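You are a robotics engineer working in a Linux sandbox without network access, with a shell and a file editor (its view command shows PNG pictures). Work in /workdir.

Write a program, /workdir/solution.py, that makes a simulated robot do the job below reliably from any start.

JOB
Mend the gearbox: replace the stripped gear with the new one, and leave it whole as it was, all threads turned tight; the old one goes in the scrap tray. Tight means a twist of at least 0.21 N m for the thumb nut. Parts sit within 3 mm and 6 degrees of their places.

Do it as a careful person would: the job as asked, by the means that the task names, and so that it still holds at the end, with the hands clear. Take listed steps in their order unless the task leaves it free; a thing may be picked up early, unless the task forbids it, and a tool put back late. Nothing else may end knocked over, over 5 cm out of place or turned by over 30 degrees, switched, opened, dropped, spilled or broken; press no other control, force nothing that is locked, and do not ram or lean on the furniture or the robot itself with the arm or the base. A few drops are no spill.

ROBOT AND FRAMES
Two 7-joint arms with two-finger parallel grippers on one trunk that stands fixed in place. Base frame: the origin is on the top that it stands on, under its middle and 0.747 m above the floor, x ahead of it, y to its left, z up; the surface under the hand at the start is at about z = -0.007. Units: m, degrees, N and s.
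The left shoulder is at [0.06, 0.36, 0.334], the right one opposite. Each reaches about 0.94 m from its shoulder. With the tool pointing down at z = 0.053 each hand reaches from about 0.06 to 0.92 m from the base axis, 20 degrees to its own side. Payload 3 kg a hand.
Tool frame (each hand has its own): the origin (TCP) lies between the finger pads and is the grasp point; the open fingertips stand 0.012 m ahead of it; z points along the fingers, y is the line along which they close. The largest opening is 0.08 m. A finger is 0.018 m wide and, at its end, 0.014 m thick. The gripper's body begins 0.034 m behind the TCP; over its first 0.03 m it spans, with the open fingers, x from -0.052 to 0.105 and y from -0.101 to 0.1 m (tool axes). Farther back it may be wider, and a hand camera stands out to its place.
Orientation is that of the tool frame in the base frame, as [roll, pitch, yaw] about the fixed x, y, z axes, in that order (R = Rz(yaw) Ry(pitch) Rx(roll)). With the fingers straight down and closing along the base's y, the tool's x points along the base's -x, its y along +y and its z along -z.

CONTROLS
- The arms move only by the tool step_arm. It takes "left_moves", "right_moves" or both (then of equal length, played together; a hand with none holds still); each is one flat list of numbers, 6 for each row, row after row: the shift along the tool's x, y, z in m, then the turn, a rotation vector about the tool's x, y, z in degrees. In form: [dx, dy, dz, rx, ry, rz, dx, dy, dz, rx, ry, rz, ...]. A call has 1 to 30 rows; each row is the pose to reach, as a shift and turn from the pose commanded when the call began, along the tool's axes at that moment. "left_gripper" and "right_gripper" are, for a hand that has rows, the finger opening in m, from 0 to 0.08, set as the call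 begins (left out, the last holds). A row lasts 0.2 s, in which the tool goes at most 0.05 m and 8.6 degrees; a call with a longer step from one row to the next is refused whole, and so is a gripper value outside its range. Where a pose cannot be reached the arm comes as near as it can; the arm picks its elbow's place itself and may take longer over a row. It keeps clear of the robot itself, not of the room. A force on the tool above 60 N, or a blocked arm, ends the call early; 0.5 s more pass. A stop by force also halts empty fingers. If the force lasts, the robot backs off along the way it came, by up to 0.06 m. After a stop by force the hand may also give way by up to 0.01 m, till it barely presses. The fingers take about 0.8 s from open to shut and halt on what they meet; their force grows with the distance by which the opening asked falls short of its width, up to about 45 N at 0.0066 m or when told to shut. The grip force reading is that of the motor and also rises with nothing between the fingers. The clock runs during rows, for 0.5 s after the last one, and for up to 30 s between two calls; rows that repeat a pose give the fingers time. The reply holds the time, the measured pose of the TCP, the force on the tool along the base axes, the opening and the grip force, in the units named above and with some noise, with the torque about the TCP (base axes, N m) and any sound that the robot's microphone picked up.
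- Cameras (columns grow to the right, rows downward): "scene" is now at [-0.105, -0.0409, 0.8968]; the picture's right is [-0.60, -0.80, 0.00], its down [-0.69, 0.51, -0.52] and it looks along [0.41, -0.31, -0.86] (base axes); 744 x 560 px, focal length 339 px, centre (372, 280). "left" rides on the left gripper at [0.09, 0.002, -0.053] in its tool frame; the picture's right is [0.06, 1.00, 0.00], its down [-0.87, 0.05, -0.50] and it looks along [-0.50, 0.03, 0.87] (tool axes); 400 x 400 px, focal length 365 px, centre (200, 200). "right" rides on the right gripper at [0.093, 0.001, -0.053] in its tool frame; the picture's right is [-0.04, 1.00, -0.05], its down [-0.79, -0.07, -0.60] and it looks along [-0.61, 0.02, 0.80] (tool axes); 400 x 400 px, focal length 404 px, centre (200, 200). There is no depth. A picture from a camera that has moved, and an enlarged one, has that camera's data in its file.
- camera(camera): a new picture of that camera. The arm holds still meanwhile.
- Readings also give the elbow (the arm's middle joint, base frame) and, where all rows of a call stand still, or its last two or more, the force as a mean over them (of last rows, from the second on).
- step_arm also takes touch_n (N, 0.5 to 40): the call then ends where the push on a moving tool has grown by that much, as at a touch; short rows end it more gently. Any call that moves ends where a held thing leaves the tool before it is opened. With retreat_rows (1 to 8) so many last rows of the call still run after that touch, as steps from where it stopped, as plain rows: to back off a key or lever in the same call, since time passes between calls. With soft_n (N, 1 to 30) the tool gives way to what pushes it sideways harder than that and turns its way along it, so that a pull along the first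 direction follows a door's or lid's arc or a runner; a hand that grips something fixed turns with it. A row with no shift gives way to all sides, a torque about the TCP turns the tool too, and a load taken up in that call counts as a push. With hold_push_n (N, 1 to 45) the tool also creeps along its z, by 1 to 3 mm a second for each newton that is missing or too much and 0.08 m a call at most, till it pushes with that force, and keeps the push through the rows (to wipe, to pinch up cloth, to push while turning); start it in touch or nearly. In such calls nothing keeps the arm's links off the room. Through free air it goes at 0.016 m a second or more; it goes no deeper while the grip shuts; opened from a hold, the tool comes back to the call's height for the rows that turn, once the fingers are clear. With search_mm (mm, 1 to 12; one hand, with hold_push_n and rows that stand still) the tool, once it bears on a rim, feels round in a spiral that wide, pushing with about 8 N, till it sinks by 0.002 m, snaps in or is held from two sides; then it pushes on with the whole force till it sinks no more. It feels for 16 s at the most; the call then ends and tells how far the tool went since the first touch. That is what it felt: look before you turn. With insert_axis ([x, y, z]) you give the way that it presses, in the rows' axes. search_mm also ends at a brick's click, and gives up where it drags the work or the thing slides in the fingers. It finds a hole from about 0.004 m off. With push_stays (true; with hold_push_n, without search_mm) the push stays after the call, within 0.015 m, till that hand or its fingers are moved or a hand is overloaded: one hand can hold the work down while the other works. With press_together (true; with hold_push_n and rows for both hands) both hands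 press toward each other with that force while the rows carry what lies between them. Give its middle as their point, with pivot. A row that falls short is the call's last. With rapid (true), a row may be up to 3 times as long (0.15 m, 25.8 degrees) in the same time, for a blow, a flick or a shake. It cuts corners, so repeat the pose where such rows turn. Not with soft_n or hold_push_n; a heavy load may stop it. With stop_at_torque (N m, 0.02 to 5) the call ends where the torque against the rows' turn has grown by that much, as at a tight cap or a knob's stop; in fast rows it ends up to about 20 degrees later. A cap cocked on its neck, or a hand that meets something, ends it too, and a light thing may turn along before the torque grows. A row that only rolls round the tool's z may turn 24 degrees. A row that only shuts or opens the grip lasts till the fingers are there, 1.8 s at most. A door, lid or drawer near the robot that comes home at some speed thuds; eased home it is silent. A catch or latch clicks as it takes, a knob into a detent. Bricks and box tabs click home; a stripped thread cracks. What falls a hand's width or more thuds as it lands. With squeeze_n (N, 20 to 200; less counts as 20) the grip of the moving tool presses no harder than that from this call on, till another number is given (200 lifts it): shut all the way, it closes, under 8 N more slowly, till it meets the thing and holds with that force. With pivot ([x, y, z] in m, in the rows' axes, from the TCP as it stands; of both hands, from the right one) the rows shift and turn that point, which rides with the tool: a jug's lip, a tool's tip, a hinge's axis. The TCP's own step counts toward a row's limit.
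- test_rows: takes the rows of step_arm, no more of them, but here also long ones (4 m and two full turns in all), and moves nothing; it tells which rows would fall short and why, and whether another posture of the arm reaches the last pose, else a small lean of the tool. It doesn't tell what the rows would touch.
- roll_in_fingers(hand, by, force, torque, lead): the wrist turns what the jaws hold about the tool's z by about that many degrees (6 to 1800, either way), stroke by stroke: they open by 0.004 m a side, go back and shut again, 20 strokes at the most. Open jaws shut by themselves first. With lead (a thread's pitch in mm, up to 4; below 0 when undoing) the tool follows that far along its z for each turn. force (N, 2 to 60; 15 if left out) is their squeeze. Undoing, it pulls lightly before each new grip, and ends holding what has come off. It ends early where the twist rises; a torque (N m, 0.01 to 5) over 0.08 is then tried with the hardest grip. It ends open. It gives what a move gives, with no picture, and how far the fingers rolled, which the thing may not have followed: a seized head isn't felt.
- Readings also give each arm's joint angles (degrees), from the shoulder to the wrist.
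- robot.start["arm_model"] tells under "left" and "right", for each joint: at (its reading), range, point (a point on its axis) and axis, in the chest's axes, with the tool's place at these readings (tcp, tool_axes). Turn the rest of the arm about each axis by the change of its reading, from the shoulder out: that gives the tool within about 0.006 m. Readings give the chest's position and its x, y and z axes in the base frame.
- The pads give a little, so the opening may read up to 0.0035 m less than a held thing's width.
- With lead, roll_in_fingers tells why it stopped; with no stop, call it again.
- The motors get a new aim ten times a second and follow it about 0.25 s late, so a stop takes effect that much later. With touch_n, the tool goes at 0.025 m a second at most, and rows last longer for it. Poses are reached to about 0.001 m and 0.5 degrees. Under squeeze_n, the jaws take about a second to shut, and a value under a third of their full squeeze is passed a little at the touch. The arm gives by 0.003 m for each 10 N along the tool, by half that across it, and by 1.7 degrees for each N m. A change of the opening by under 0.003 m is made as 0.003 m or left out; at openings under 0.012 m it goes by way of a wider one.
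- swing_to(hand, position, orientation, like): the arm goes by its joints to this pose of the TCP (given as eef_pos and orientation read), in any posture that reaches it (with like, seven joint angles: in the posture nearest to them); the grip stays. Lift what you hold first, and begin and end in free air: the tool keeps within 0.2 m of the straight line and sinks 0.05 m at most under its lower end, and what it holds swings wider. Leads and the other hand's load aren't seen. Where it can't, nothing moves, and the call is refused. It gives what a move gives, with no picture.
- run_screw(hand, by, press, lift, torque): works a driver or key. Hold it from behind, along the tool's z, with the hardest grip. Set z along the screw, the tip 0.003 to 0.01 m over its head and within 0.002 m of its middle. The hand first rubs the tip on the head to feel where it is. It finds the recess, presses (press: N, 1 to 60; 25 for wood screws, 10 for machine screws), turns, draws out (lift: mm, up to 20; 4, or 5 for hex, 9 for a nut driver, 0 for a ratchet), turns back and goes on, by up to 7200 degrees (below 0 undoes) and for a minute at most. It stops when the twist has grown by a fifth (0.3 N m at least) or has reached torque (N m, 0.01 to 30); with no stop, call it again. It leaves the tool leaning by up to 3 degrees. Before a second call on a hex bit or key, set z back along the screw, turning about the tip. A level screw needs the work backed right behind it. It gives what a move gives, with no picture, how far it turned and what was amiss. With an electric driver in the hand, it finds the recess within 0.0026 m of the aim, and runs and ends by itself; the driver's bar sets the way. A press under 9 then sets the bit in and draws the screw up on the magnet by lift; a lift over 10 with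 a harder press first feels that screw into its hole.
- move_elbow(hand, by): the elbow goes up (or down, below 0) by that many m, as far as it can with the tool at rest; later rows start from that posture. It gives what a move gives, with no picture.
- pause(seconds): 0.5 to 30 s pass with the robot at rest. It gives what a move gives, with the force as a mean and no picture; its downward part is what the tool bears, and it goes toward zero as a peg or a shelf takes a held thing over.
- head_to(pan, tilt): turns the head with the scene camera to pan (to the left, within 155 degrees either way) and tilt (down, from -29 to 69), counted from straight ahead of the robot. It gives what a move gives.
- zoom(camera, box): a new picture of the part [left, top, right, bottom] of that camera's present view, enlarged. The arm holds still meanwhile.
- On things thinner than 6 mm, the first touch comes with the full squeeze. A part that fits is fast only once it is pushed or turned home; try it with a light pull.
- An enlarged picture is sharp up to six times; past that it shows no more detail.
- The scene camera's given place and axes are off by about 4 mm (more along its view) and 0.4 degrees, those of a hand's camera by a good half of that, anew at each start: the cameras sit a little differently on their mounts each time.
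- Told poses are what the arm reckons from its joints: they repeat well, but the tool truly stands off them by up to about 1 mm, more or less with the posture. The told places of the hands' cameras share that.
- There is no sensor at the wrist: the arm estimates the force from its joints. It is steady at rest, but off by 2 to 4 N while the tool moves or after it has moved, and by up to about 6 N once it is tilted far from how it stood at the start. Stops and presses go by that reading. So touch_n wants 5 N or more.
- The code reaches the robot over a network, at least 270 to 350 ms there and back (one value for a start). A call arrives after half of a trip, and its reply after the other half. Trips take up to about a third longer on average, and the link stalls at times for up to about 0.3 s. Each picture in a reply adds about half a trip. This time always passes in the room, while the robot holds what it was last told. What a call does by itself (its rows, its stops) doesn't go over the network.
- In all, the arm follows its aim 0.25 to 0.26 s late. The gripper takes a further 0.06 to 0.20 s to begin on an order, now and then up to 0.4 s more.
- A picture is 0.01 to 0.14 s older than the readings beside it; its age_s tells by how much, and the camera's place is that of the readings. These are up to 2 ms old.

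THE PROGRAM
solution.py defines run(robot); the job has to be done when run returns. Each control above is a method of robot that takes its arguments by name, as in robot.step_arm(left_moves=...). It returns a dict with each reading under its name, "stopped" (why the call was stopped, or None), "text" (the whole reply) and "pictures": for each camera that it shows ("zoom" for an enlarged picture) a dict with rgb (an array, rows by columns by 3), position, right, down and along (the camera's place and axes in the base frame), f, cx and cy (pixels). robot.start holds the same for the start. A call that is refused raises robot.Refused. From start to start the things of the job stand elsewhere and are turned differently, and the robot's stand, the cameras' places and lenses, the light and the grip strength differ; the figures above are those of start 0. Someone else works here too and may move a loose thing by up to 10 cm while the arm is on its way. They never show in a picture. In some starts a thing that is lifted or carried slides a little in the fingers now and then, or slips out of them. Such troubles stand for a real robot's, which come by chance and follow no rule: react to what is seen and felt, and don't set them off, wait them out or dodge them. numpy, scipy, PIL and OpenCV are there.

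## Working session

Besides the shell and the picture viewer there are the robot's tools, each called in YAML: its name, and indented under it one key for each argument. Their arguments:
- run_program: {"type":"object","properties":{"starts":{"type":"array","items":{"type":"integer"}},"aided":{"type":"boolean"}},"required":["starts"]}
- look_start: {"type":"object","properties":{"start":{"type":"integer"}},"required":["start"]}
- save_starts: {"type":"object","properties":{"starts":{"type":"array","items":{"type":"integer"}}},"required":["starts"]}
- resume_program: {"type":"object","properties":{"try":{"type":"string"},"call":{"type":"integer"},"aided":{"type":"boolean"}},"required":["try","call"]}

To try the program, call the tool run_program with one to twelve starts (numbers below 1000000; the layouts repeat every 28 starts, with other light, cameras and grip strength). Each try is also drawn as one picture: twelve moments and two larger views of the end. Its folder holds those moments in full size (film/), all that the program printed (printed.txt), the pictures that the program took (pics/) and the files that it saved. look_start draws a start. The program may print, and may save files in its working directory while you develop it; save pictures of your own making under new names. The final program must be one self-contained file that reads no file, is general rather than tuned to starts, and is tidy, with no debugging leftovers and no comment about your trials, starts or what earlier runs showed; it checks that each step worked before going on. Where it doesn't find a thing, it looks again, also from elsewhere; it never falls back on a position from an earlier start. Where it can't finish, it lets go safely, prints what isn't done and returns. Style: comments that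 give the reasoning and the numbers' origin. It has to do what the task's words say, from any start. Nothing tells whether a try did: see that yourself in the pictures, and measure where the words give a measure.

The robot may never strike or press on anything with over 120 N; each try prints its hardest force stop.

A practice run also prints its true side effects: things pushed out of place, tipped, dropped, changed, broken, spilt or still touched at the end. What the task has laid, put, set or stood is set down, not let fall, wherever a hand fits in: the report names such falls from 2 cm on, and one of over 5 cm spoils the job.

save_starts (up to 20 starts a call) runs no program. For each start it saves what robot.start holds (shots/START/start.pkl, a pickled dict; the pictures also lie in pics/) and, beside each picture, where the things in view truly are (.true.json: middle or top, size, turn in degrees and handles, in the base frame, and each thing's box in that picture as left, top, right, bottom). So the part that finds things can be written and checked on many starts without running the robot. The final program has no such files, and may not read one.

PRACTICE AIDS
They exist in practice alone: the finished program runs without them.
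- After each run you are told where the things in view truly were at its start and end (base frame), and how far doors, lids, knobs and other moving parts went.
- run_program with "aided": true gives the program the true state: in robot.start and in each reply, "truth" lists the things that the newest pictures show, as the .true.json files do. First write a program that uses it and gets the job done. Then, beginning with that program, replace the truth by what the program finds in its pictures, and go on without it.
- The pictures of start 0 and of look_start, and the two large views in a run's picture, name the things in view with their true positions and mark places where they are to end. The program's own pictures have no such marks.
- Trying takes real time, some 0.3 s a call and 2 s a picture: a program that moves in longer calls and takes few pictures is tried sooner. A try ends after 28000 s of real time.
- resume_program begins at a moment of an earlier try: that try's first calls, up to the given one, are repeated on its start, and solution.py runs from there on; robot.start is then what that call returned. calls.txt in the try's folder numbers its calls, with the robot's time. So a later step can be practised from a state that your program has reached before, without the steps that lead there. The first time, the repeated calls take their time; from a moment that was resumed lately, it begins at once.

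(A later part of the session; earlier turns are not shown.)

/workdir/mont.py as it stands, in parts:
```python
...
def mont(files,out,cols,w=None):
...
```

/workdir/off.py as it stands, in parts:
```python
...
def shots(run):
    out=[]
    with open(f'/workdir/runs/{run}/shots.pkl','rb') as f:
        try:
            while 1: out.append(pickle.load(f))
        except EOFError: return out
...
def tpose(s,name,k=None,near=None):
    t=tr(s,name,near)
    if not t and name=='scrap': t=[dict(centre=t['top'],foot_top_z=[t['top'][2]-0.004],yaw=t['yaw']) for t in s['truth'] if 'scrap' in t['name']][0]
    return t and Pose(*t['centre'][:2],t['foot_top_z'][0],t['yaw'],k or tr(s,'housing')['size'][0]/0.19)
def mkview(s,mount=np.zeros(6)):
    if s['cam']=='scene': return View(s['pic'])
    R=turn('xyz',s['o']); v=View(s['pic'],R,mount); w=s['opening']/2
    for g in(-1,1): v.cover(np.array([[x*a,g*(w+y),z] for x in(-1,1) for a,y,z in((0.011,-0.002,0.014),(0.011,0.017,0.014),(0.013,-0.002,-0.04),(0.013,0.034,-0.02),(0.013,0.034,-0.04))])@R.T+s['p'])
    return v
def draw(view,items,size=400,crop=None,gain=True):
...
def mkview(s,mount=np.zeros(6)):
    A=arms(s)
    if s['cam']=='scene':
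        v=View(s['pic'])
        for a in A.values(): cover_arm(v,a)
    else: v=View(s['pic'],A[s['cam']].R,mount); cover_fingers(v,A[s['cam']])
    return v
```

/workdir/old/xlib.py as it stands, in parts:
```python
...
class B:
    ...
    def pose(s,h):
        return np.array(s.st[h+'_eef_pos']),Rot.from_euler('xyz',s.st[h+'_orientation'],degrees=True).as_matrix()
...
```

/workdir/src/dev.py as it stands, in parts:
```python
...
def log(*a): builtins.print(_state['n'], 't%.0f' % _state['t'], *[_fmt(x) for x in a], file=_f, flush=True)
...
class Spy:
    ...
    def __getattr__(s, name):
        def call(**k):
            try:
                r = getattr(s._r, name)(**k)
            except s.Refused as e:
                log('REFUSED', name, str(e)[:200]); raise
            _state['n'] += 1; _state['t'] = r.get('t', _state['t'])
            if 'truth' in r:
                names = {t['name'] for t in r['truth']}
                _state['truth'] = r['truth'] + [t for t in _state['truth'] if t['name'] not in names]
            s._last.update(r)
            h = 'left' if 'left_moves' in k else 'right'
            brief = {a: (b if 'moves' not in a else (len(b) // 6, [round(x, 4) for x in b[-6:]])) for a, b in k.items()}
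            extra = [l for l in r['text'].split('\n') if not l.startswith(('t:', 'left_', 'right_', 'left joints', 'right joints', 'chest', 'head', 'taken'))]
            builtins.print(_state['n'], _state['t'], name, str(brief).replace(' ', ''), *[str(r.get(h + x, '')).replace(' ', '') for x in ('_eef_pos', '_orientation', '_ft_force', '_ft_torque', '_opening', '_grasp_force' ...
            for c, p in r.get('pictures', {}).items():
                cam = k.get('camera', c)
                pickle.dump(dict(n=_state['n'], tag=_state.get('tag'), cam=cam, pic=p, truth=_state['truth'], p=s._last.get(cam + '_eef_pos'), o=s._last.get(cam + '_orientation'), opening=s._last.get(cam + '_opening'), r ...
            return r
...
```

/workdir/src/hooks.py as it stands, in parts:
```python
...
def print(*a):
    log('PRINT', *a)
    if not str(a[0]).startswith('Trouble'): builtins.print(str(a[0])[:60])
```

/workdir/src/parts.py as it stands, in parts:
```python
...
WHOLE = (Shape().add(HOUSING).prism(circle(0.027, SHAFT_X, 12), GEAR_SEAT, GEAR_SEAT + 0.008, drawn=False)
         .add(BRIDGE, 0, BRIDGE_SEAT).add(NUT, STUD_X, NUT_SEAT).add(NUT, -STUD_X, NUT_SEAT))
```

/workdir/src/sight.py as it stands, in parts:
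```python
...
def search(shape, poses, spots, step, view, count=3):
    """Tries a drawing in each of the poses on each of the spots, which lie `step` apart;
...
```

```bash
cd /workdir && cat > sm.py <<'E'
import sys,glob,re
for d in sorted(glob.glob('runs/%s*'%sys.argv[1])):
    L=open(d+'/log.txt').read().split('\n'); print('==',d[5:],'feel',sum('feel_for' in l for l in L),'wig',sum(' wiggle' in l for l in L),'park',sum('set_down' in l for l in L),'tw',' '.join(l.split()[3][:4] if ' twist ' in l else '|' for l in L if ' twist ' in l or 'sits' in l and 'nut' in l))
    for l in L:
        if re.search('Trouble|Not done|REFUSED|Error|refine False|confirm|sits False|set_down False| None',l) and ' twist ' not in l: print('  ',l[:130].replace('PRINT ',''))
    for l in open(d+'/trace.txt'):
        if re.search('60 N|blocked|crack|thud',l): print('  !',l[:12],l[l.rfind("['"):][:150].strip())
E
python3 sm.py 018
```

```text
== 018_start11 feel 6 wig 2 park 4 tw 0.34 0.31 0.43 0.51 | 0.42 0.49 |
   238 t544 Trouble in tightening the first nut: the thumb nut slipped out of the fingers
== 018_start12 feel 1 wig 0 park 5 tw 0.46 0.46 | 0.01 0.19 0.31 0.4 0.52 |
   216 t479 Trouble in fitting the new gear: the new gear slipped out of the fingers
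== 018_start18 feel 1 wig 0 park 4 tw 0 0.28 0.39 0.38 | 0.01 0.21 0.31 0.51 0.5 |
== 018_start2 feel 1 wig 0 park 4 tw 0.18 0.42 0.45 | 0.24 0.53 0.47 |
== 018_start25 feel 4 wig 5 park 6 tw 0.01 0.03 0.06 0.29 0.47 0.6 | 0.25 0.35 0.43 0.46 |
   266 t604 Trouble in fitting the new gear: the new gear does not go down to its seat
== 018_start26 feel 1 wig 0 park 6 tw 0.39 0.44 | 0.33 0.39 0.52 |
== 018_start34 feel 0 wig 0 park 0 tw 
   15 t31 work_place left None
   32 t74 work_place right None
   32 t74 Trouble in making room to work: the hand has no room to turn the nuts
   46 t113 work_place right None
   46 t113 Trouble in making room to work: the hand has no room to turn the nuts
   59 t151 work_place right None
   59 t151 Trouble in making room to work: the hand has no room to turn the nuts
   74 t191 work_place right None
   74 t191 Trouble in making room to work: the hand has no room to turn the nuts
   88 t229 work_place right None
   88 t229 Trouble in making room to work: the hand has no room to turn the nuts
   90 t239 Not done: making room to work; taking the first nut off; taking the second nut off; taking the bridge off; putting t
== 018_start4 feel 0 wig 0 park 0 tw 
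   43 t99 Trouble in taking the first nut off: the jaws did not close on the thumb nut
   51 t114 Trouble in taking the first nut off: the jaws did not close on the thumb nut
   59 t128 Trouble in taking the first nut off: the jaws did not close on the thumb nut
   78 t172 Trouble in taking the first nut off: the jaws lost the thumb nut
   83 t183 refine False 0.06 gearbox err[111.5 -21.5 -10.6] yaw105.5 lean0/0
   87 t198 confirm True 0.47 gearbox err[-4.1 -0.8 -10.6] yaw-0.2 lean0/0
   88 t202 Trouble in taking the first nut off: the right arm did not get to its place (None)
   90 t206 Not done: taking the first nut off; taking the second nut off; taking the bridge off; putting the stripped gear in t
== 018_start41 feel 0 wig 0 park 5 tw 0.26 0.32 0.58 0.73 | 0.09 0.39 0.77 |
  ! 161 386.9 st ['stops so far: 1, the hardest at 60 N', 'stopped in row 9 (right hand): the force on the tool passed its limit at 60 N (the readings are from after t
  ! 162 388.4 st ['stops so far: 1, the hardest at 60 N']
  ! 163 389.9 st ['stops so far: 1, the hardest at 60 N']
  ! 164 394.8 st ['stops so far: 1, the hardest at 60 N']
  ! 166 398.1 st ['stops so far: 1, the hardest at 60 N']
  ! 167 400.1 st ['stops so far: 1, the hardest at 60 N']
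  ! 168 401.4 st ['stops so far: 1, the hardest at 60 N']
  ! 170 404.6 st ['stops so far: 1, the hardest at 60 N']
  ! 172 409.1 st ['stops so far: 1, the hardest at 60 N']
  ! 173 411.8 st ['stops so far: 1, the hardest at 60 N']
  ! 174 413.1 st ['stops so far: 1, the hardest at 60 N']
  ! 175 414.5 st ['stops so far: 1, the hardest at 60 N']
  ! 176 418.0 st ['stops so far: 1, the hardest at 60 N']
  ! 178 420.9 st ['stops so far: 1, the hardest at 60 N']
  ! 179 423.1 st ['stops so far: 1, the hardest at 60 N']
  ! 180 424.4 st ['stops so far: 1, the hardest at 60 N']
  ! 182 429.0 st ['stops so far: 1, the hardest at 60 N']
  ! 183 432.0 st ['stops so far: 1, the hardest at 60 N']
  ! 186 436.8 st ['stops so far: 1, the hardest at 60 N']
  ! 187 439.7 st ['stops so far: 1, the hardest at 60 N', "stopped in row 9 (right hand): the force on the tool changed by as much as was asked; the commanded pose now
  ! 188 440.9 st ['stops so far: 1, the hardest at 60 N']
  ! 189 442.4 st ['stops so far: 1, the hardest at 60 N']
  ! 190 445.4 st ['stops so far: 1, the hardest at 60 N']
  ! 192 448.4 st ['stops so far: 1, the hardest at 60 N']
  ! 194 450.3 st ['stops so far: 1, the hardest at 60 N']
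  ! 195 452.3 st ['stops so far: 1, the hardest at 60 N']
  ! 196 453.6 st ['stops so far: 1, the hardest at 60 N']
  ! 198 455.6 st ['stops so far: 1, the hardest at 60 N']
  ! 199 459.2 st ['stops so far: 1, the hardest at 60 N']
  ! 202 463.4 st ['stops so far: 1, the hardest at 60 N']
  ! 203 466.1 st ['stops so far: 1, the hardest at 60 N', "stopped in row 9 (right hand): the force on the tool changed by as much as was asked; the commanded pose now
  ! 204 467.3 st ['stops so far: 1, the hardest at 60 N']
  ! 205 468.8 st ['stops so far: 1, the hardest at 60 N']
  ! 206 471.1 st ['stops so far: 1, the hardest at 60 N']
  ! 208 473.3 st ['stops so far: 1, the hardest at 60 N']
  ! 210 478.2 st ['stops so far: 1, the hardest at 60 N']
  ! 212 480.9 st ['stops so far: 1, the hardest at 60 N']
  ! 214 482.9 st ['stops so far: 1, the hardest at 60 N']
  ! 215 484.9 st ['stops so far: 1, the hardest at 60 N']
  ! 216 486.2 st ['stops so far: 1, the hardest at 60 N']
  ! 218 488.2 st ['stops so far: 1, the hardest at 60 N']
  ! 219 492.4 st ['stops so far: 1, the hardest at 60 N']
  ! 221 494.6 st ['stops so far: 1, the hardest at 60 N']
  ! 222 499.7 st ['stops so far: 1, the hardest at 60 N', "stopped in row 21 (right hand): the force on the tool changed by as much as was asked; the commanded pose no
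  ! 223 500.9 st ['stops so far: 1, the hardest at 60 N']
  ! 224 502.4 st ['stops so far: 1, the hardest at 60 N']
  ! 225 505.1 st ['stops so far: 1, the hardest at 60 N']
  ! 228 508.7 st ['stops so far: 1, the hardest at 60 N']
  ! 230 511.9 st ['stops so far: 1, the hardest at 60 N']
  ! 232 515.3 st ['stops so far: 1, the hardest at 60 N']
  ! 234 517.4 st ['stops so far: 1, the hardest at 60 N']
  ! 235 519.4 st ['stops so far: 1, the hardest at 60 N']
  ! 236 520.9 st ['stops so far: 1, the hardest at 60 N']
  ! 238 522.7 st ['stops so far: 1, the hardest at 60 N']
  ! 239 526.8 st ['stops so far: 1, the hardest at 60 N']
  ! 241 528.7 st ['stops so far: 1, the hardest at 60 N']
  ! 242 533.2 st ['stops so far: 1, the hardest at 60 N', "stopped in row 18 (right hand): the force on the tool changed by as much as was asked; the commanded pose no
  ! 243 534.5 st ['stops so far: 1, the hardest at 60 N']
  ! 244 535.9 st ['stops so far: 1, the hardest at 60 N']
  ! 245 538.2 st ['stops so far: 1, the hardest at 60 N']
  ! 248 541.9 st ['stops so far: 1, the hardest at 60 N']
  ! 250 545.5 st ['stops so far: 1, the hardest at 60 N']
  ! 252 548.2 st ['stops so far: 1, the hardest at 60 N']
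  ! 254 550.2 st ['stops so far: 1, the hardest at 60 N']
  ! 255 552.3 st ['stops so far: 1, the hardest at 60 N']
  ! 256 554.4 st ['stops so far: 1, the hardest at 60 N']
  ! 258 556.4 st ['stops so far: 1, the hardest at 60 N']
  ! 259 562.9 st ['stops so far: 1, the hardest at 60 N']
  ! 260 564.1 st ['stops so far: 1, the hardest at 60 N']
  ! 262 566.1 st ['stops so far: 1, the hardest at 60 N']
  ! 263 568.4 st ['stops so far: 1, the hardest at 60 N', "stopped in row 7 (right hand): the force on the tool changed by as much as was asked; the commanded pose now
  ! 264 572.5 st ['stops so far: 1, the hardest at 60 N']
  ! 265 574.1 st ['stops so far: 1, the hardest at 60 N']
  ! 266 575.6 st ['stops so far: 1, the hardest at 60 N']
  ! 267 577.3 st ['stops so far: 1, the hardest at 60 N']
  ! 268 578.7 st ['stops so far: 1, the hardest at 60 N']
  ! 269 582.0 st ['stops so far: 1, the hardest at 60 N']
  ! 271 588.0 st ['stops so far: 1, the hardest at 60 N']
  ! 272 590.0 st ['stops so far: 1, the hardest at 60 N']
  ! 273 593.2 st ['stops so far: 1, the hardest at 60 N']
  ! 274 596.7 st ['stops so far: 1, the hardest at 60 N']
  ! 275 599.8 st ['stops so far: 1, the hardest at 60 N']
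  ! 276 603.3 st ['stops so far: 1, the hardest at 60 N']
  ! 277 606.3 st ['stops so far: 1, the hardest at 60 N']
  ! 278 609.8 st ['stops so far: 1, the hardest at 60 N']
  ! 279 612.9 st ['stops so far: 1, the hardest at 60 N']
  ! 280 616.3 st ['stops so far: 1, the hardest at 60 N']
  ! 281 619.6 st ['stops so far: 1, the hardest at 60 N']
  ! 282 623.0 st ['stops so far: 1, the hardest at 60 N']
  ! 283 626.1 st ['stops so far: 1, the hardest at 60 N']
  ! 284 629.6 st ['stops so far: 1, the hardest at 60 N']
  ! 285 630.8 st ['stops so far: 1, the hardest at 60 N']
  ! 286 632.1 st ['stops so far: 1, the hardest at 60 N']
  ! 287 633.5 st ['stops so far: 1, the hardest at 60 N']
  ! 288 635.0 st ['stops so far: 1, the hardest at 60 N']
  ! 289 636.4 st ['stops so far: 1, the hardest at 60 N']
  ! 290 637.7 st ['stops so far: 1, the hardest at 60 N']
  ! 291 639.3 st ['stops so far: 1, the hardest at 60 N']
  ! 292 647.6 st ['stops so far: 1, the hardest at 60 N']
  ! 293 648.9 st ['stops so far: 1, the hardest at 60 N']
  ! 294 652.5 st ['stops so far: 1, the hardest at 60 N']
  ! 295 659.6 st ['stops so far: 1, the hardest at 60 N']
  ! 296 660.8 st ['stops so far: 1, the hardest at 60 N']
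  ! 297 664.3 st ['stops so far: 1, the hardest at 60 N']
  ! 298 672.5 st ['stops so far: 1, the hardest at 60 N']
  ! 299 673.8 st ['stops so far: 1, the hardest at 60 N']
  ! 300 677.3 st ['stops so far: 1, the hardest at 60 N']
  ! 301 684.3 st ['stops so far: 1, the hardest at 60 N']
  ! 302 685.6 st ['stops so far: 1, the hardest at 60 N']
  ! 303 689.0 st ['stops so far: 1, the hardest at 60 N']
  ! 304 692.1 st ['stops so far: 1, the hardest at 60 N', 'stopped in row 11 (right hand): the torque grew by the amount asked; the commanded pose is now the measured
  ! 305 693.4 st ['stops so far: 1, the hardest at 60 N']
  ! 306 694.4 st ['stops so far: 1, the hardest at 60 N']
  ! 307 696.3 st ['stops so far: 1, the hardest at 60 N']
  ! 308 698.4 st ['stops so far: 1, the hardest at 60 N']
  ! 309 699.4 st ['stops so far: 1, the hardest at 60 N']
  ! 310 701.3 st ['stops so far: 1, the hardest at 60 N']
  ! 311 703.4 st ['stops so far: 1, the hardest at 60 N']
  ! 312 704.4 st ['stops so far: 1, the hardest at 60 N']
  ! 313 706.5 st ['stops so far: 1, the hardest at 60 N']
  ! 314 708.2 st ['stops so far: 1, the hardest at 60 N']
  ! 315 709.2 st ['stops so far: 1, the hardest at 60 N']
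  ! 316 711.3 st ['stops so far: 1, the hardest at 60 N']
  ! 317 713.4 st ['stops so far: 1, the hardest at 60 N']
  ! 318 714.8 st ['stops so far: 1, the hardest at 60 N']
  ! 319 718.7 st ['stops so far: 1, the hardest at 60 N']
  ! 322 722.4 st ['stops so far: 1, the hardest at 60 N']
  ! 324 727.0 st ['stops so far: 1, the hardest at 60 N']
  ! 326 729.3 st ['stops so far: 1, the hardest at 60 N']
  ! 328 731.1 st ['stops so far: 1, the hardest at 60 N']
  ! 329 733.2 st ['stops so far: 1, the hardest at 60 N']
  ! 330 734.9 st ['stops so far: 1, the hardest at 60 N']
  ! 332 736.9 st ['stops so far: 1, the hardest at 60 N']
  ! 333 742.7 st ['stops so far: 1, the hardest at 60 N']
  ! 335 744.7 st ['stops so far: 1, the hardest at 60 N']
  ! 336 747.0 st ['stops so far: 1, the hardest at 60 N', "stopped in row 7 (right hand): the force on the tool changed by as much as was asked; the commanded pose now
  ! 337 751.0 st ['stops so far: 1, the hardest at 60 N']
  ! 338 752.7 st ['stops so far: 1, the hardest at 60 N']
  ! 339 754.2 st ['stops so far: 1, the hardest at 60 N']
  ! 340 755.8 st ['stops so far: 1, the hardest at 60 N']
  ! 341 757.3 st ['stops so far: 1, the hardest at 60 N']
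  ! 342 760.5 st ['stops so far: 1, the hardest at 60 N']
  ! 344 766.1 st ['stops so far: 1, the hardest at 60 N']
  ! 345 768.1 st ['stops so far: 1, the hardest at 60 N']
  ! 346 771.2 st ['stops so far: 1, the hardest at 60 N']
  ! 347 774.6 st ['stops so far: 1, the hardest at 60 N']
  ! 348 777.7 st ['stops so far: 1, the hardest at 60 N']
  ! 349 780.8 st ['stops so far: 1, the hardest at 60 N']
  ! 350 783.8 st ['stops so far: 1, the hardest at 60 N']
  ! 351 787.4 st ['stops so far: 1, the hardest at 60 N']
  ! 352 790.5 st ['stops so far: 1, the hardest at 60 N']
  ! 353 794.0 st ['stops so far: 1, the hardest at 60 N']
  ! 354 797.2 st ['stops so far: 1, the hardest at 60 N']
  ! 355 800.4 st ['stops so far: 1, the hardest at 60 N']
  ! 356 803.5 st ['stops so far: 1, the hardest at 60 N']
  ! 357 806.5 st ['stops so far: 1, the hardest at 60 N']
  ! 358 807.8 st ['stops so far: 1, the hardest at 60 N']
  ! 359 809.0 st ['stops so far: 1, the hardest at 60 N']
  ! 360 810.5 st ['stops so far: 1, the hardest at 60 N']
  ! 361 812.0 st ['stops so far: 1, the hardest at 60 N']
  ! 362 813.5 st ['stops so far: 1, the hardest at 60 N']
  ! 363 815.0 st ['stops so far: 1, the hardest at 60 N']
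  ! 364 816.4 st ['stops so far: 1, the hardest at 60 N']
  ! 365 824.7 st ['stops so far: 1, the hardest at 60 N']
  ! 366 825.9 st ['stops so far: 1, the hardest at 60 N']
  ! 367 829.5 st ['stops so far: 1, the hardest at 60 N']
  ! 368 836.7 st ['stops so far: 1, the hardest at 60 N']
  ! 369 838.0 st ['stops so far: 1, the hardest at 60 N']
  ! 370 841.5 st ['stops so far: 1, the hardest at 60 N']
  ! 371 849.9 st ['stops so far: 1, the hardest at 60 N']
  ! 372 851.2 st ['stops so far: 1, the hardest at 60 N']
  ! 373 854.6 st ['stops so far: 1, the hardest at 60 N']
  ! 374 861.7 st ['stops so far: 1, the hardest at 60 N']
  ! 375 863.0 st ['stops so far: 1, the hardest at 60 N']
  ! 376 866.4 st ['stops so far: 1, the hardest at 60 N']
  ! 377 870.1 st ['stops so far: 1, the hardest at 60 N', 'stopped in row 10 (right hand): the torque grew by the amount asked; the commanded pose is now the measured
  ! 378 871.8 st ['stops so far: 1, the hardest at 60 N']
  ! 379 872.8 st ['stops so far: 1, the hardest at 60 N']
  ! 380 874.7 st ['stops so far: 1, the hardest at 60 N']
  ! 381 877.2 st ['stops so far: 1, the hardest at 60 N']
  ! 382 878.6 st ['stops so far: 1, the hardest at 60 N']
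  ! 383 879.9 st ['stops so far: 1, the hardest at 60 N']
  ! 384 881.1 st ['stops so far: 1, the hardest at 60 N']
  ! 385 882.6 st ['stops so far: 1, the hardest at 60 N']
  ! 386 883.9 st ['stops so far: 1, the hardest at 60 N']
  ! 387 885.7 st ['stops so far: 1, the hardest at 60 N']
  ! 388 887.0 st ['stops so far: 1, the hardest at 60 N']
  ! 389 888.4 st ['stops so far: 1, the hardest at 60 N']
  ! 390 890.2 st ['stops so far: 1, the hardest at 60 N', 'stopped in row 4 (right hand): the torque grew by the amount asked; the commanded pose is now the measured o
  ! 391 891.5 st ['stops so far: 1, the hardest at 60 N']
  ! 392 892.5 st ['stops so far: 1, the hardest at 60 N']
  ! 393 894.4 st ['stops so far: 1, the hardest at 60 N']
  ! 394 896.5 st ['stops so far: 1, the hardest at 60 N']
  ! 395 897.5 st ['stops so far: 1, the hardest at 60 N']
  ! 396 899.4 st ['stops so far: 1, the hardest at 60 N']
  ! 397 901.5 st ['stops so far: 1, the hardest at 60 N']
  ! 398 902.9 st ['stops so far: 1, the hardest at 60 N']
  ! 399 907.8 st ['stops so far: 1, the hardest at 60 N']
  ! 402 911.9 st ['stops so far: 1, the hardest at 60 N']
  ! 404 915.4 st ['stops so far: 1, the hardest at 60 N']
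< truncated lines 233-296 >
...hardest at 60 N', "stopped in row 9 (right hand): the force on the tool changed by as much as was asked; the commanded pose now
  ! 174 394.9 st ['stops so far: 1, the hardest at 60 N']
  ! 175 396.3 st ['stops so far: 1, the hardest at 60 N']
  ! 176 400.1 st ['stops so far: 1, the hardest at 60 N']
  ! 178 403.8 st ['stops so far: 1, the hardest at 60 N']
  ! 179 405.8 st ['stops so far: 1, the hardest at 60 N']
  ! 180 407.0 st ['stops so far: 1, the hardest at 60 N']
  ! 182 411.2 st ['stops so far: 1, the hardest at 60 N']
  ! 183 415.2 st ['heard: thud', 'stops so far: 1, the hardest at 60 N', 'stopped in row 17 (right hand): the held thing left the tool; the commanded pose is now the m
  ! 184 416.6 st ['stops so far: 1, the hardest at 60 N']
  ! 185 418.0 st ['stops so far: 1, the hardest at 60 N']
  ! 186 421.4 st ['stops so far: 1, the hardest at 60 N']
  ! 188 425.8 st ['stops so far: 1, the hardest at 60 N']
  ! 190 428.5 st ['stops so far: 1, the hardest at 60 N']
  ! 192 435.7 st ['stops so far: 1, the hardest at 60 N']
  ! 194 438.7 st ['stops so far: 1, the hardest at 60 N']
  ! 196 440.4 st ['stops so far: 1, the hardest at 60 N']
  ! 197 442.4 st ['stops so far: 1, the hardest at 60 N']
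  ! 198 443.5 st ['stops so far: 1, the hardest at 60 N']
  ! 200 445.4 st ['stops so far: 1, the hardest at 60 N']
  ! 201 450.0 st ['stops so far: 1, the hardest at 60 N']
  ! 204 453.9 st ['stops so far: 1, the hardest at 60 N']
  ! 205 456.5 st ['stops so far: 1, the hardest at 60 N', "stopped in row 9 (right hand): the force on the tool changed by as much as was asked; the commanded pose now
  ! 206 457.9 st ['stops so far: 1, the hardest at 60 N']
  ! 207 459.3 st ['stops so far: 1, the hardest at 60 N']
  ! 208 462.1 st ['stops so far: 1, the hardest at 60 N']
  ! 210 464.4 st ['stops so far: 1, the hardest at 60 N']
  ! 212 467.3 st ['stops so far: 1, the hardest at 60 N']
  ! 214 470.2 st ['stops so far: 1, the hardest at 60 N']
  ! 216 472.0 st ['stops so far: 1, the hardest at 60 N']
  ! 217 474.0 st ['stops so far: 1, the hardest at 60 N']
  ! 218 475.4 st ['stops so far: 1, the hardest at 60 N']
  ! 220 477.2 st ['stops so far: 1, the hardest at 60 N']
  ! 222 479.5 st ['stops so far: 1, the hardest at 60 N']
  ! 223 482.1 st ['stops so far: 1, the hardest at 60 N', "stopped in row 9 (right hand): the force on the tool changed by as much as was asked; the commanded pose now
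  ! 224 483.3 st ['stops so far: 1, the hardest at 60 N']
  ! 225 484.7 st ['stops so far: 1, the hardest at 60 N']
  ! 226 487.1 st ['stops so far: 1, the hardest at 60 N']
  ! 228 489.8 st ['stops so far: 1, the hardest at 60 N']
  ! 230 491.7 st ['stops so far: 1, the hardest at 60 N']
  ! 231 493.7 st ['stops so far: 1, the hardest at 60 N']
  ! 232 494.9 st ['stops so far: 1, the hardest at 60 N']
  ! 234 496.7 st ['stops so far: 1, the hardest at 60 N']
  ! 235 502.4 st ['stops so far: 1, the hardest at 60 N']
  ! 237 504.4 st ['stops so far: 1, the hardest at 60 N']
  ! 238 509.1 st ['stops so far: 1, the hardest at 60 N', "stopped in row 20 (right hand): the force on the tool changed by as much as was asked; the commanded pose no
  ! 239 510.3 st ['stops so far: 1, the hardest at 60 N']
  ! 240 511.7 st ['stops so far: 1, the hardest at 60 N']
  ! 241 515.0 st ['stops so far: 1, the hardest at 60 N']
  ! 244 518.4 st ['stops so far: 1, the hardest at 60 N']
  ! 246 521.4 st ['stops so far: 1, the hardest at 60 N']
  ! 248 525.7 st ['stops so far: 1, the hardest at 60 N']
  ! 249 527.2 mo ['right hand out of reach, approached as far as the arm can: row 1', 'stops so far: 1, the hardest at 60 N']
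  ! 251 529.1 st ['stops so far: 1, the hardest at 60 N']
  ! 252 531.1 st ['stops so far: 1, the hardest at 60 N']
  ! 253 532.5 st ['stops so far: 1, the hardest at 60 N']
  ! 255 534.2 st ['stops so far: 1, the hardest at 60 N']
  ! 256 537.2 st ['stops so far: 1, the hardest at 60 N']
  ! 258 539.0 st ['stops so far: 1, the hardest at 60 N']
  ! 259 543.1 st ['stops so far: 1, the hardest at 60 N', "stopped in row 16 (right hand): the force on the tool changed by as much as was asked; the commanded pose no
  ! 260 544.3 st ['stops so far: 1, the hardest at 60 N']
  ! 261 545.7 st ['stops so far: 1, the hardest at 60 N']
  ! 262 550.1 st ['stops so far: 1, the hardest at 60 N']
  ! 265 553.6 st ['stops so far: 1, the hardest at 60 N']
  ! 267 557.2 st ['stops so far: 1, the hardest at 60 N']
  ! 269 559.8 st ['stops so far: 1, the hardest at 60 N']
  ! 271 561.6 st ['stops so far: 1, the hardest at 60 N']
  ! 272 563.4 st ['stops so far: 1, the hardest at 60 N']
  ! 273 564.8 st ['stops so far: 1, the hardest at 60 N']
  ! 275 566.6 st ['stops so far: 1, the hardest at 60 N']
  ! 276 573.5 st ['stops so far: 1, the hardest at 60 N']
  ! 278 575.3 st ['stops so far: 1, the hardest at 60 N']
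  ! 279 577.5 st ['stops so far: 1, the hardest at 60 N', "stopped in row 7 (right hand): the force on the tool changed by as much as was asked; the commanded pose now
  ! 280 581.5 st ['stops so far: 1, the hardest at 60 N']
  ! 281 583.1 st ['stops so far: 1, the hardest at 60 N']
  ! 282 584.5 st ['stops so far: 1, the hardest at 60 N']
  ! 283 586.1 st ['stops so far: 1, the hardest at 60 N']
  ! 284 587.5 st ['stops so far: 1, the hardest at 60 N']
  ! 285 591.1 st ['stops so far: 1, the hardest at 60 N']
  ! 287 596.7 st ['stops so far: 1, the hardest at 60 N']
  ! 288 598.7 st ['stops so far: 1, the hardest at 60 N']
  ! 289 601.7 st ['stops so far: 1, the hardest at 60 N']
  ! 290 605.3 st ['stops so far: 1, the hardest at 60 N']
  ! 291 608.5 st ['stops so far: 1, the hardest at 60 N']
  ! 292 611.5 st ['stops so far: 1, the hardest at 60 N']
  ! 293 614.5 st ['stops so far: 1, the hardest at 60 N']
  ! 294 617.9 st ['stops so far: 1, the hardest at 60 N']
  ! 295 620.9 st ['stops so far: 1, the hardest at 60 N']
  ! 296 624.3 st ['stops so far: 1, the hardest at 60 N']
  ! 297 627.5 st ['stops so far: 1, the hardest at 60 N']
  ! 298 631.0 st ['stops so far: 1, the hardest at 60 N']
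  ! 299 632.1 st ['stops so far: 1, the hardest at 60 N']
  ! 300 633.4 st ['stops so far: 1, the hardest at 60 N']
  ! 301 634.8 st ['stops so far: 1, the hardest at 60 N']
  ! 302 636.1 st ['stops so far: 1, the hardest at 60 N']
  ! 303 637.5 st ['stops so far: 1, the hardest at 60 N']
  ! 304 638.9 st ['stops so far: 1, the hardest at 60 N']
  ! 305 640.5 st ['stops so far: 1, the hardest at 60 N']
  ! 306 646.5 st ['stops so far: 1, the hardest at 60 N']
  ! 307 649.6 st ['stops so far: 1, the hardest at 60 N']
  ! 308 655.8 st ['stops so far: 1, the hardest at 60 N']
  ! 309 658.8 st ['stops so far: 1, the hardest at 60 N']
  ! 310 665.4 st ['stops so far: 1, the hardest at 60 N']
  ! 311 668.4 st ['stops so far: 1, the hardest at 60 N']
  ! 312 674.4 st ['stops so far: 1, the hardest at 60 N']
  ! 313 677.4 st ['stops so far: 1, the hardest at 60 N']
  ! 314 683.5 st ['stops so far: 1, the hardest at 60 N', 'stopped in row 25 (right hand): the torque grew by the amount asked; the commanded pose is now the measured
  ! 315 685.1 st ['stops so far: 1, the hardest at 60 N']
  ! 316 686.1 st ['stops so far: 1, the hardest at 60 N']
  ! 317 687.9 st ['stops so far: 1, the hardest at 60 N']
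  ! 318 689.5 st ['stops so far: 1, the hardest at 60 N']
  ! 319 691.7 st ['stops so far: 1, the hardest at 60 N']
  ! 320 692.9 st ['stops so far: 1, the hardest at 60 N']
  ! 321 694.1 st ['stops so far: 1, the hardest at 60 N']
  ! 322 695.5 st ['stops so far: 1, the hardest at 60 N']
  ! 323 696.7 st ['stops so far: 1, the hardest at 60 N']
  ! 324 698.1 st ['stops so far: 1, the hardest at 60 N']
  ! 325 699.3 st ['stops so far: 1, the hardest at 60 N']
  ! 326 700.8 st ['stops so far: 1, the hardest at 60 N']
  ! 327 702.5 st ['stops so far: 1, the hardest at 60 N', 'stopped in row 4 (right hand): the torque grew by the amount asked; the commanded pose is now the measured o
  ! 328 703.8 st ['stops so far: 1, the hardest at 60 N']
  ! 329 704.8 st ['stops so far: 1, the hardest at 60 N']
  ! 330 706.5 st ['stops so far: 1, the hardest at 60 N']
  ! 331 708.2 st ['stops so far: 1, the hardest at 60 N']
  ! 332 709.2 st ['stops so far: 1, the hardest at 60 N']
  ! 333 711.0 st ['stops so far: 1, the hardest at 60 N']
  ! 334 713.0 st ['stops so far: 1, the hardest at 60 N']
  ! 335 714.0 st ['stops so far: 1, the hardest at 60 N']
  ! 336 715.8 st ['stops so far: 1, the hardest at 60 N']
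  ! 337 717.9 st ['stops so far: 1, the hardest at 60 N']
  ! 338 719.3 st ['stops so far: 1, the hardest at 60 N']
  ! 339 723.3 st ['stops so far: 1, the hardest at 60 N']
  ! 340 724.6 mo ['right hand out of reach, approached as far as the arm can: row 1', 'stops so far: 1, the hardest at 60 N']
  ! 343 728.0 st ['stops so far: 1, the hardest at 60 N']
  ! 345 732.4 st ['stops so far: 1, the hardest at 60 N']
  ! 347 739.7 st ['stops so far: 1, the hardest at 60 N']
  ! 348 741.3 st ['stops so far: 1, the hardest at 60 N']
  ! 350 743.0 st ['stops so far: 1, the hardest at 60 N']
  ! 351 744.8 st ['stops so far: 1, the hardest at 60 N']
  ! 352 746.2 st ['stops so far: 1, the hardest at 60 N']
  ! 354 748.0 st ['stops so far: 1, the hardest at 60 N']
  ! 355 750.8 st ['stops so far: 1, the hardest at 60 N']
  ! 357 752.6 st ['stops so far: 1, the hardest at 60 N']
  ! 358 754.4 st ['stops so far: 1, the hardest at 60 N', "stopped in row 5 (right hand): the force on the tool changed by as much as was asked; the commanded pose now
  ! 359 759.1 st ['the right tool went since the first touch: [0.0, 0.0, 0.0]', 'stops so far: 1, the hardest at 60 N', 'stopped in row 2 (right hand): it sank and bea
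  ! 360 763.1 st ['stops so far: 1, the hardest at 60 N']
  ! 361 764.7 st ['stops so far: 1, the hardest at 60 N']
  ! 362 766.1 st ['stops so far: 1, the hardest at 60 N']
  ! 363 767.8 st ['stops so far: 1, the hardest at 60 N']
  ! 364 769.2 st ['stops so far: 1, the hardest at 60 N']
  ! 365 772.1 st ['stops so far: 1, the hardest at 60 N']
  ! 367 778.2 st ['stops so far: 1, the hardest at 60 N']
  ! 368 780.4 st ['stops so far: 1, the hardest at 60 N']
  ! 369 783.4 st ['stops so far: 1, the hardest at 60 N']
  ! 370 786.8 st ['stops so far: 1, the hardest at 60 N']
  ! 371 789.9 st ['stops so far: 1, the hardest at 60 N']
  ! 372 792.8 st ['stops so far: 1, the hardest at 60 N']
  ! 373 796.0 st ['stops so far: 1, the hardest at 60 N']
  ! 374 799.2 st ['stops so far: 1, the hardest at 60 N']
  ! 375 802.6 st ['stops so far: 1, the hardest at 60 N']
  ! 376 805.6 st ['stops so far: 1, the hardest at 60 N']
  ! 377 808.8 st ['stops so far: 1, the hardest at 60 N']
  ! 378 812.2 st ['stops so far: 1, the hardest at 60 N']
  ! 379 813.4 st ['stops so far: 1, the hardest at 60 N']
  ! 380 814.6 st ['stops so far: 1, the hardest at 60 N']
  ! 381 816.0 st ['stops so far: 1, the hardest at 60 N']
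  ! 382 817.4 st ['stops so far: 1, the hardest at 60 N']
  ! 383 818.8 st ['stops so far: 1, the hardest at 60 N']
  ! 384 820.0 st ['stops so far: 1, the hardest at 60 N']
  ! 385 821.6 st ['stops so far: 1, the hardest at 60 N']
  ! 386 827.6 st ['stops so far: 1, the hardest at 60 N']
  ! 387 830.8 st ['stops so far: 1, the hardest at 60 N']
  ! 388 838.0 st ['stops so far: 1, the hardest at 60 N']
  ! 389 841.2 st ['stops so far: 1, the hardest at 60 N']
  ! 390 847.8 st ['stops so far: 1, the hardest at 60 N']
  ! 391 850.8 st ['stops so far: 1, the hardest at 60 N']
  ! 392 856.8 st ['stops so far: 1, the hardest at 60 N']
  ! 393 859.8 st ['stops so far: 1, the hardest at 60 N']
  ! 394 866.0 st ['stops so far: 1, the hardest at 60 N']
  ! 395 869.5 st ['stops so far: 1, the hardest at 60 N']
  ! 396 871.5 st ['stops so far: 1, the hardest at 60 N', 'stopped in row 5 (right hand): the torque grew by the amount asked; the commanded pose is now the measured o
  ! 397 872.7 st ['stops so far: 1, the hardest at 60 N']
  ! 398 873.7 st ['stops so far: 1, the hardest at 60 N']
  ! 399 875.5 st ['stops so far: 1, the hardest at 60 N']
  ! 400 877.1 st ['stops so far: 1, the hardest at 60 N']
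  ! 401 878.1 st ['stops so far: 1, the hardest at 60 N']
  ! 402 879.9 st ['stops so far: 1, the hardest at 60 N']
  ! 403 881.5 st ['stops so far: 1, the hardest at 60 N']
  ! 404 882.5 st ['stops so far: 1, the hardest at 60 N']
  ! 405 884.5 st ['stops so far: 1, the hardest at 60 N']
  ! 406 885.7 st ['stops so far: 1, the hardest at 60 N']
  ! 407 887.1 st ['stops so far: 1, the hardest at 60 N']
  ! 408 891.8 st ['stops so far: 1, the hardest at 60 N']
  ! 411 895.1 st ['stops so far: 1, the hardest at 60 N']
  ! 413 898.1 st ['stops so far: 1, the hardest at 60 N']
  ! 415 901.3 st ['stops so far: 1, the hardest at 60 N']
  ! 416 903.6 st ['stops so far: 1, the hardest at 60 N']
  ! 417 905.5 st ['stops so far: 1, the hardest at 60 N']
  ! 418 907.1 st ['stops so far: 1, the hardest at 60 N']
  ! 419 912.7 st ['stops so far: 1, the hardest at 60 N']
  ! 420 914.3 st ['stops so far: 1, the hardest at 60 N']
  ! 421 916.5 st ['stops so far: 1, the hardest at 60 N']
  ! 422 917.9 st ['stops so far: 1, the hardest at 60 N']
  ! 423 920.1 st ['stops so far: 1, the hardest at 60 N']
  ! 425 924.8 st ['stops so far: 1, the hardest at 60 N']
  ! 426 927.1 st ['stops so far: 1, the hardest at 60 N']
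  ! 427 929.1 st ['stops so far: 1, the hardest at 60 N']
  ! 428 930.7 st ['stops so far: 1, the hardest at 60 N']
  ! 429 937.5 st ['stops so far: 1, the hardest at 60 N']
  ! 430 939.5 st ['stops so far: 1, the hardest at 60 N']
  ! 431 941.1 st ['stops so far: 1, the hardest at 60 N']
  ! 432 943.8 st ['stops so far: 1, the hardest at 60 N']
  ! 433 945.2 st ['stops so far: 1, the hardest at 60 N']
  ! 434 947.8 st ['stops so far: 1, the hardest at 60 N']
  ! 436 950.4 st ['stops so far: 1, the hardest at 60 N']
  ! 437 952.6 st ['stops so far: 1, the hardest at 60 N']
  ! 438 953.8 st ['stops so far: 1, the hardest at 60 N']
  ! 439 955.4 st ['stops so far: 1, the hardest at 60 N']
  ! 440 958.0 st ['stops so far: 1, the hardest at 60 N']
  ! 441 959.6 st ['stops so far: 1, the hardest at 60 N']
  ! 442 961.4 st ['stops so far: 1, the hardest at 60 N']
  ! 443 962.8 st ['stops so far: 1, the hardest at 60 N']
  ! 444 965.2 st ['stops so far: 1, the hardest at 60 N']
  ! 446 968.2 st ['stops so far: 1, the hardest at 60 N']
  ! 447 970.6 st ['stops so far: 1, the hardest at 60 N']
  ! 448 972.0 st ['stops so far: 1, the hardest at 60 N']
  ! 449 973.6 st ['stops so far: 1, the hardest at 60 N']
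  ! 450 974.8 st ['stops so far: 1, the hardest at 60 N']
  ! 451 976.4 st ['stops so far: 1, the hardest at 60 N']
  ! 452 978.0 st ['stops so far: 1, the hardest at 60 N']
  ! 453 979.4 st ['stops so far: 1, the hardest at 60 N']
  ! 454 982.0 st ['stops so far: 1, the hardest at 60 N']
  ! 456 984.5 st ['stops so far: 1, the hardest at 60 N']
  ! 457 986.0 sw ['stops so far: 1, the hardest at 60 N']
```

```bash
cd /workdir && sed -i "s/'60 N|blocked|crack|thud'/'passed its limit|blocked|crack|thud'/; s/\[:150\]/[:70]/" sm.py && sed -i "s/'head', 'taken'/'head', 'taken', 'stops so far'/" src/dev.py && sed -i -E "s/'stops so far[^']*',? ?//" runs/018*/trace.txt
cat > tr.sh <<'E'
#!/bin/bash
# tr.sh run from to : trace and log lines
(awk -v a=$2 -v b=$3 '$1>=a && $1<=b && $3!="camera"' runs/$1/trace.txt | sed -E "s/step_arm //; s/'(right|left)_moves'://; s/'(right|left)_gripper'/g/; s/stopped in (row [0-9]+) \([a-z]+ hand\):/\1/; s/the force on the tool changed by as much as was asked/TOUCH/; s/; the commanded pose[^]]*//; s/\.0([],])/\1/g; s/0\.([0-9])/.\1/g; s/ \[\]$//" | cut -c1-260;  awk -v a=$2 -v b=$3 '$1>=a && $1<=b' runs/$1/log.txt | cut -c1-170) | sort -s -n -k1,1 | head -${4:-40}
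E
chmod +x tr.sh; python3 sm.py 018_start7 | head; ./tr.sh 018_start41 158 163; ./tr.sh 018_start4 14 43 | grep -v "{"; ./tr.sh 018_start4 38 44
```

```text
== 018_start7 feel 1 wig 0 park 5 tw 0.03 0.31 0.47 0.38 | 0.18 0.49 0.53 |
   183 t415 Trouble in putting the stripped gear in the tray: the stripped gear slipped out of the fingers
   189 t426 refine False 0.15 stripped gear err[-1.7 -26.9 -0.1] yaw3.6 lean0/0
   193 t436 confirm True 0.65 stripped gear err[0.2 0.1 -0.1] yaw-0.1 lean0/0
  ! 130 286.8 st ['stopped in row 5 (right hand): the force on the tool passed its limi
  ! 183 415.2 st ['heard: thud', 'stopped in row 17 (right hand): the held thing left t
158 38.4 {(3,[-0,0,-.0086,0,0,0]),'touch_n':10} [.4965,-.5154,.1164] [179.9,.1,-67.2] [.8,-1.4,-.5] [.03,.07,.07] .0285 56.3 [-30,9.5,9.9,144.5,-3.7,26.3,-129.8]
159 t380 see_hold 0.85 [2.8,-0.2,-1.3] thumb nut err[1.6 -1.8 1.9] yaw-3.2 lean1/0
160 384.4 {(12,[.101,-.0488,.084,.0528,.0471,1.5528])} [.5801,-.5907,.033] [-179.8,0,-68.7] [-.2,-1.2,.1] [.16,.07,.07] .0285 55.5 [-3.5,33.6,5.9,121.5,-7.4,25.1,-13.2]
161 386.9 {(9,[-.0003,-0,.0252,0,0,0]),'touch_n':6} [.58,-.5895,.0129] [-179.8,0,-68.7] [.7,-2.7,.1] [.27,.21,0] .0285 56.1 [-3.1,36.4,5.5,12.6,-8,23.2,-129.7] ['row 9 the force on the tool passed its limit at 60 N (the readings are from after the stop)]
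162 388.4 {(1,[0,0,0,0,0,0]),g:.0405} [.5801,-.5895,.0129] [-179.8,0,-68.7] [.7,-2.7,.5] [.27,.21,0] .0405 .1 [-3.1,36.4,5.5,12.6,-8,23.2,-129.7]
163 389.9 {(3,[0,-.0001,-.04,0,0,0])} [.5797,-.5894,.0528] [-179.8,0,-68.6] [-1.2,-1.8,0] [.16,-.1,.07] .0405 .1 [-31.2,3.8,6.8,122.4,-7.3,27,-13.2]
163 t390 set_down True [0.58,-0.59,0.0125] 0 0
19 t44 work_place right [0,-0.015,0,10]
19 t44 work_place left [0.015,-0.075,0,0]
21 t48 choose_arm right 2 gearbox err[-1.0 4.0 -2.0] yaw0.3 lean0/0 new gear err[5.0 -2.7 -2.0] yaw-0.3 lean0/0 tray [0.1799,-0.2027,-0.005,26.4] lean0
23 t56 refine True 0.64 gearbox err[4.3 2.9 -2.0] yaw-0.3 lean0/0
37 t84 measure_box gearbox err[2.6 1.4 -10.6] yaw179.7 lean0/0 0.9714 [0.184,0.087,0.091] [0.0005,0.0022,0.0042,-0.1081,0.0931,-0.0046] [0,0]
39 t91 refine True 0.65 gearbox err[2.4 5.0 -10.6] yaw179.7 lean0/0
43 t99 PRINT Trouble in taking the first nut off: the jaws did not close on the thumb nut
38 91.0 {(23,[-.1436,-.0122,.1239,.0829,-.0481,15.0787]),g:.08} [.258,.1534,.1759] [180,.2,-112.7] [.5,-2.1,.8] [.18,.11,.21] .0802 .1 [54.3,13.4,14.6,126.9,-5.2,40,5.3]
39 t91 refine True 0.65 gearbox err[2.4 5.0 -10.6] yaw179.7 lean0/0
40 94.6 {(8,[.0133,.0234,.0646,.0357,.0957,4.8134]),g:.04017092973479727} [.2319,.1498,.111] [-179.9,-.2,-153.8] [-.3,-.3,2.4] [-.1,-.14,.11] .0399 .1 [64.8,19.4,6.3,129.7,-3.8,31.3,47.8]
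41 96.6 {(6,[.0001,.0002,.0298,0,0,0]),'touch_n':9} [.2317,.1499,.081] [-179.9,-.3,-153.7] [-1.4,.3,1.6] [-.19,-.12,.1] .0399 .0 [65.1,23.5,5.8,129.2,-4.8,27.8,48.5]
42 97.8 {(2,[0,0,0,-0,-0,14.9999]),g:.03817092973479727} [.2328,.1488,.0811] [-179.8,-.3,-168.8] [1.8,-1.4,1.7] [-.25,-.07,.21] .0372 1.1 [67.8,23.3,3.2,129.3,-2.4,27.7,61.7]
43 99.2 {(1,[0,0,0,0,0,0]),g:.0} [.2324,.1485,.0813] [-179.8,-.3,-168.4] [1.1,-4.6,3.3] [-.19,.02,.44] .0342 29.7 [67.7,23.3,3.3,129.4,-2.5,27.8,61.4]
43 t99 PRINT Trouble in taking the first nut off: the jaws did not close on the thumb nut
44 101.0 {(1,[0,0,0,0,0,0]),g:.0442} [.2324,.1485,.0813] [-179.9,-.3,-168.4] [-.4,-.1,1.9] [-.09,.04,.15] .0441 .0 [67.7,23.2,3.3,129.4,-2.4,27.6,61.3]
```

```bash
cd /workdir && sed -i 's/s\/0\\.(\[0-9\])\/.\\1\/g/s\/([^0-9])0\\.([0-9])\/\\1.\\2\/g/' tr.sh; ./tr.sh 018_start7 128 131; grep -h measure_box runs/018*/log.txt | cut -c1-100; cat > t2.py <<'E'
from off import *
S=[s for s in shots('018_start4') if s['tag']=='measure_box ']
T=tpose(S[-1],'housing'); print(len(S))
mont([draw(mkview(s),[(WHOLE,T)],320) for s in S],'v/a.png',5)
E
python3 t2.py
```

```text
128 281.8 {(2,[0,0,0,-0,0,18.432]),g:.03883665263951871} [.2614,-.0834,.0937] [-179.8,.1,-174.5] [-.2,1.2,.1] [-.22,.08,.05] .0386 .1 [4.5,-1.5,50.6,166.3,4,14.8,45.8]
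129 285.1 {(10,[0,-0,.003,0,-0,-44.9995]),g:.0} [.2603,-.0813,.0937] [-180,0,-129.2] [-3.6,6.2,-.3] [-.23,-.38,.05] .0267 65.0 [6,-1.3,49.3,166.1,4,14.8,.7]
130 286.8 {(8,[-0,-0,-.0036,-0,-0,-134.9986]),g:.0} [.2583,-.084,.0939] [-179.9,0,-93.9] [-1.6,-4.2,9.2] [.17,.36,.09] .0267 65.2 [9,-1.8,46.7,166.7,4.9,14.6,-35.1] ['row 5 the force on the tool passed its limit at 60 N (the readings are from after the stop)]
131 289.9 {(6,[-0,-0,-.0009,-0,0,89.9991]),g:.03883665263951871} [.2581,-.0832,.0942] [-179.8,.2,175.5] [1.3,.5,-.1] [-.1,.25,.02] .0386 .1 [4.1,-2.1,52,166.5,5.5,14.9,55.3]
37 t85 measure_box gearbox err[-0.5 0.1 -0.2] yaw0.3 lean0/0 0.9311 [0.177,0.084,0.088] [0.0032,0.00
36 t77 measure_box gearbox err[0.6 0.4 -1.4] yaw0.5 lean0/0 1.0817 [0.205,0.097,0.101] [-0.0014,0.00
66 t139 measure_box gearbox err[0.3 0.4 -0.2] yaw0.1 lean0/0 1.076 [0.205,0.097,0.101] [-0.0014,0.00
30 t80 measure_box gearbox err[0.1 0.1 0.1] yaw-0.2 lean0/0 0.9542 [0.181,0.086,0.09] [0.0009,-0.000
72 t164 measure_box gearbox err[-0.0 -0.5 -0.7] yaw0.4 lean0/0 0.9532 [0.181,0.086,0.09] [0.0004,-0.
36 t74 measure_box gearbox err[-0.2 0.4 -0.3] yaw0.3 lean0/0 1.0481 [0.199,0.094,0.099] [-0.0003,-0.
79 t159 measure_box gearbox err[-0.1 -0.0 -0.3] yaw0.2 lean0/0 1.0495 [0.199,0.094,0.099] [-0,-0.001
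31 t66 measure_box gearbox err[0.0 -0.3 -2.1] yaw-0.4 lean0/0 0.9753 [0.185,0.088,0.092] [-0.001,0.0
81 t171 measure_box gearbox err[0.4 0.6 -0.5] yaw0.1 lean0/0 0.9732 [0.185,0.088,0.092] [-0.0002,0.0
37 t82 measure_box gearbox err[-0.5 -0.1 0.5] yaw-0.1 lean0/0 0.9696 [0.184,0.087,0.091] [-0.0014,0.
32 t74 measure_box gearbox err[1.8 -0.4 3.8] yaw0.5 lean0/0 0.9544 [0.183,0.087,0.091] [-0.0015,0.00
46 t113 measure_box gearbox err[0.8 -0.8 0.8] yaw0.4 lean0/0 0.9594 [0.183,0.087,0.091] [-0.0019,0.0
59 t151 measure_box gearbox err[0.5 -0.6 0.1] yaw0.4 lean0/0 0.9633 [0.183,0.087,0.091] [-0.0016,0.0
74 t191 measure_box gearbox err[0.7 -0.5 0.1] yaw0.3 lean0/0 0.9606 [0.183,0.087,0.091] [-0.002,0.00
88 t229 measure_box gearbox err[0.8 -0.8 0.5] yaw0.3 lean0/0 0.9606 [0.183,0.087,0.091] [-0.0018,0.0
37 t84 measure_box gearbox err[2.6 1.4 -10.6] yaw179.7 lean0/0 0.9714 [0.184,0.087,0.091] [0.0005,0.
34 t81 measure_box gearbox err[-0.1 -0.2 -1.1] yaw-0.4 lean0/0 1.0483 [0.199,0.094,0.098] [0.0022,-0
66 t148 measure_box gearbox err[-0.2 0.0 -0.2] yaw-0.4 lean0/0 1.0475 [0.199,0.094,0.098] [0.0029,-0
32 t69 measure_box gearbox err[0.5 0.5 2.2] yaw-0.1 lean0/0 0.9947 [0.189,0.09,0.094] [-0.0011,0.000
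74 t159 measure_box gearbox err[0.3 0.7 -0.1] yaw0.4 lean0/0 0.9944 [0.189,0.09,0.094] [-0.003,-0.00
6
```

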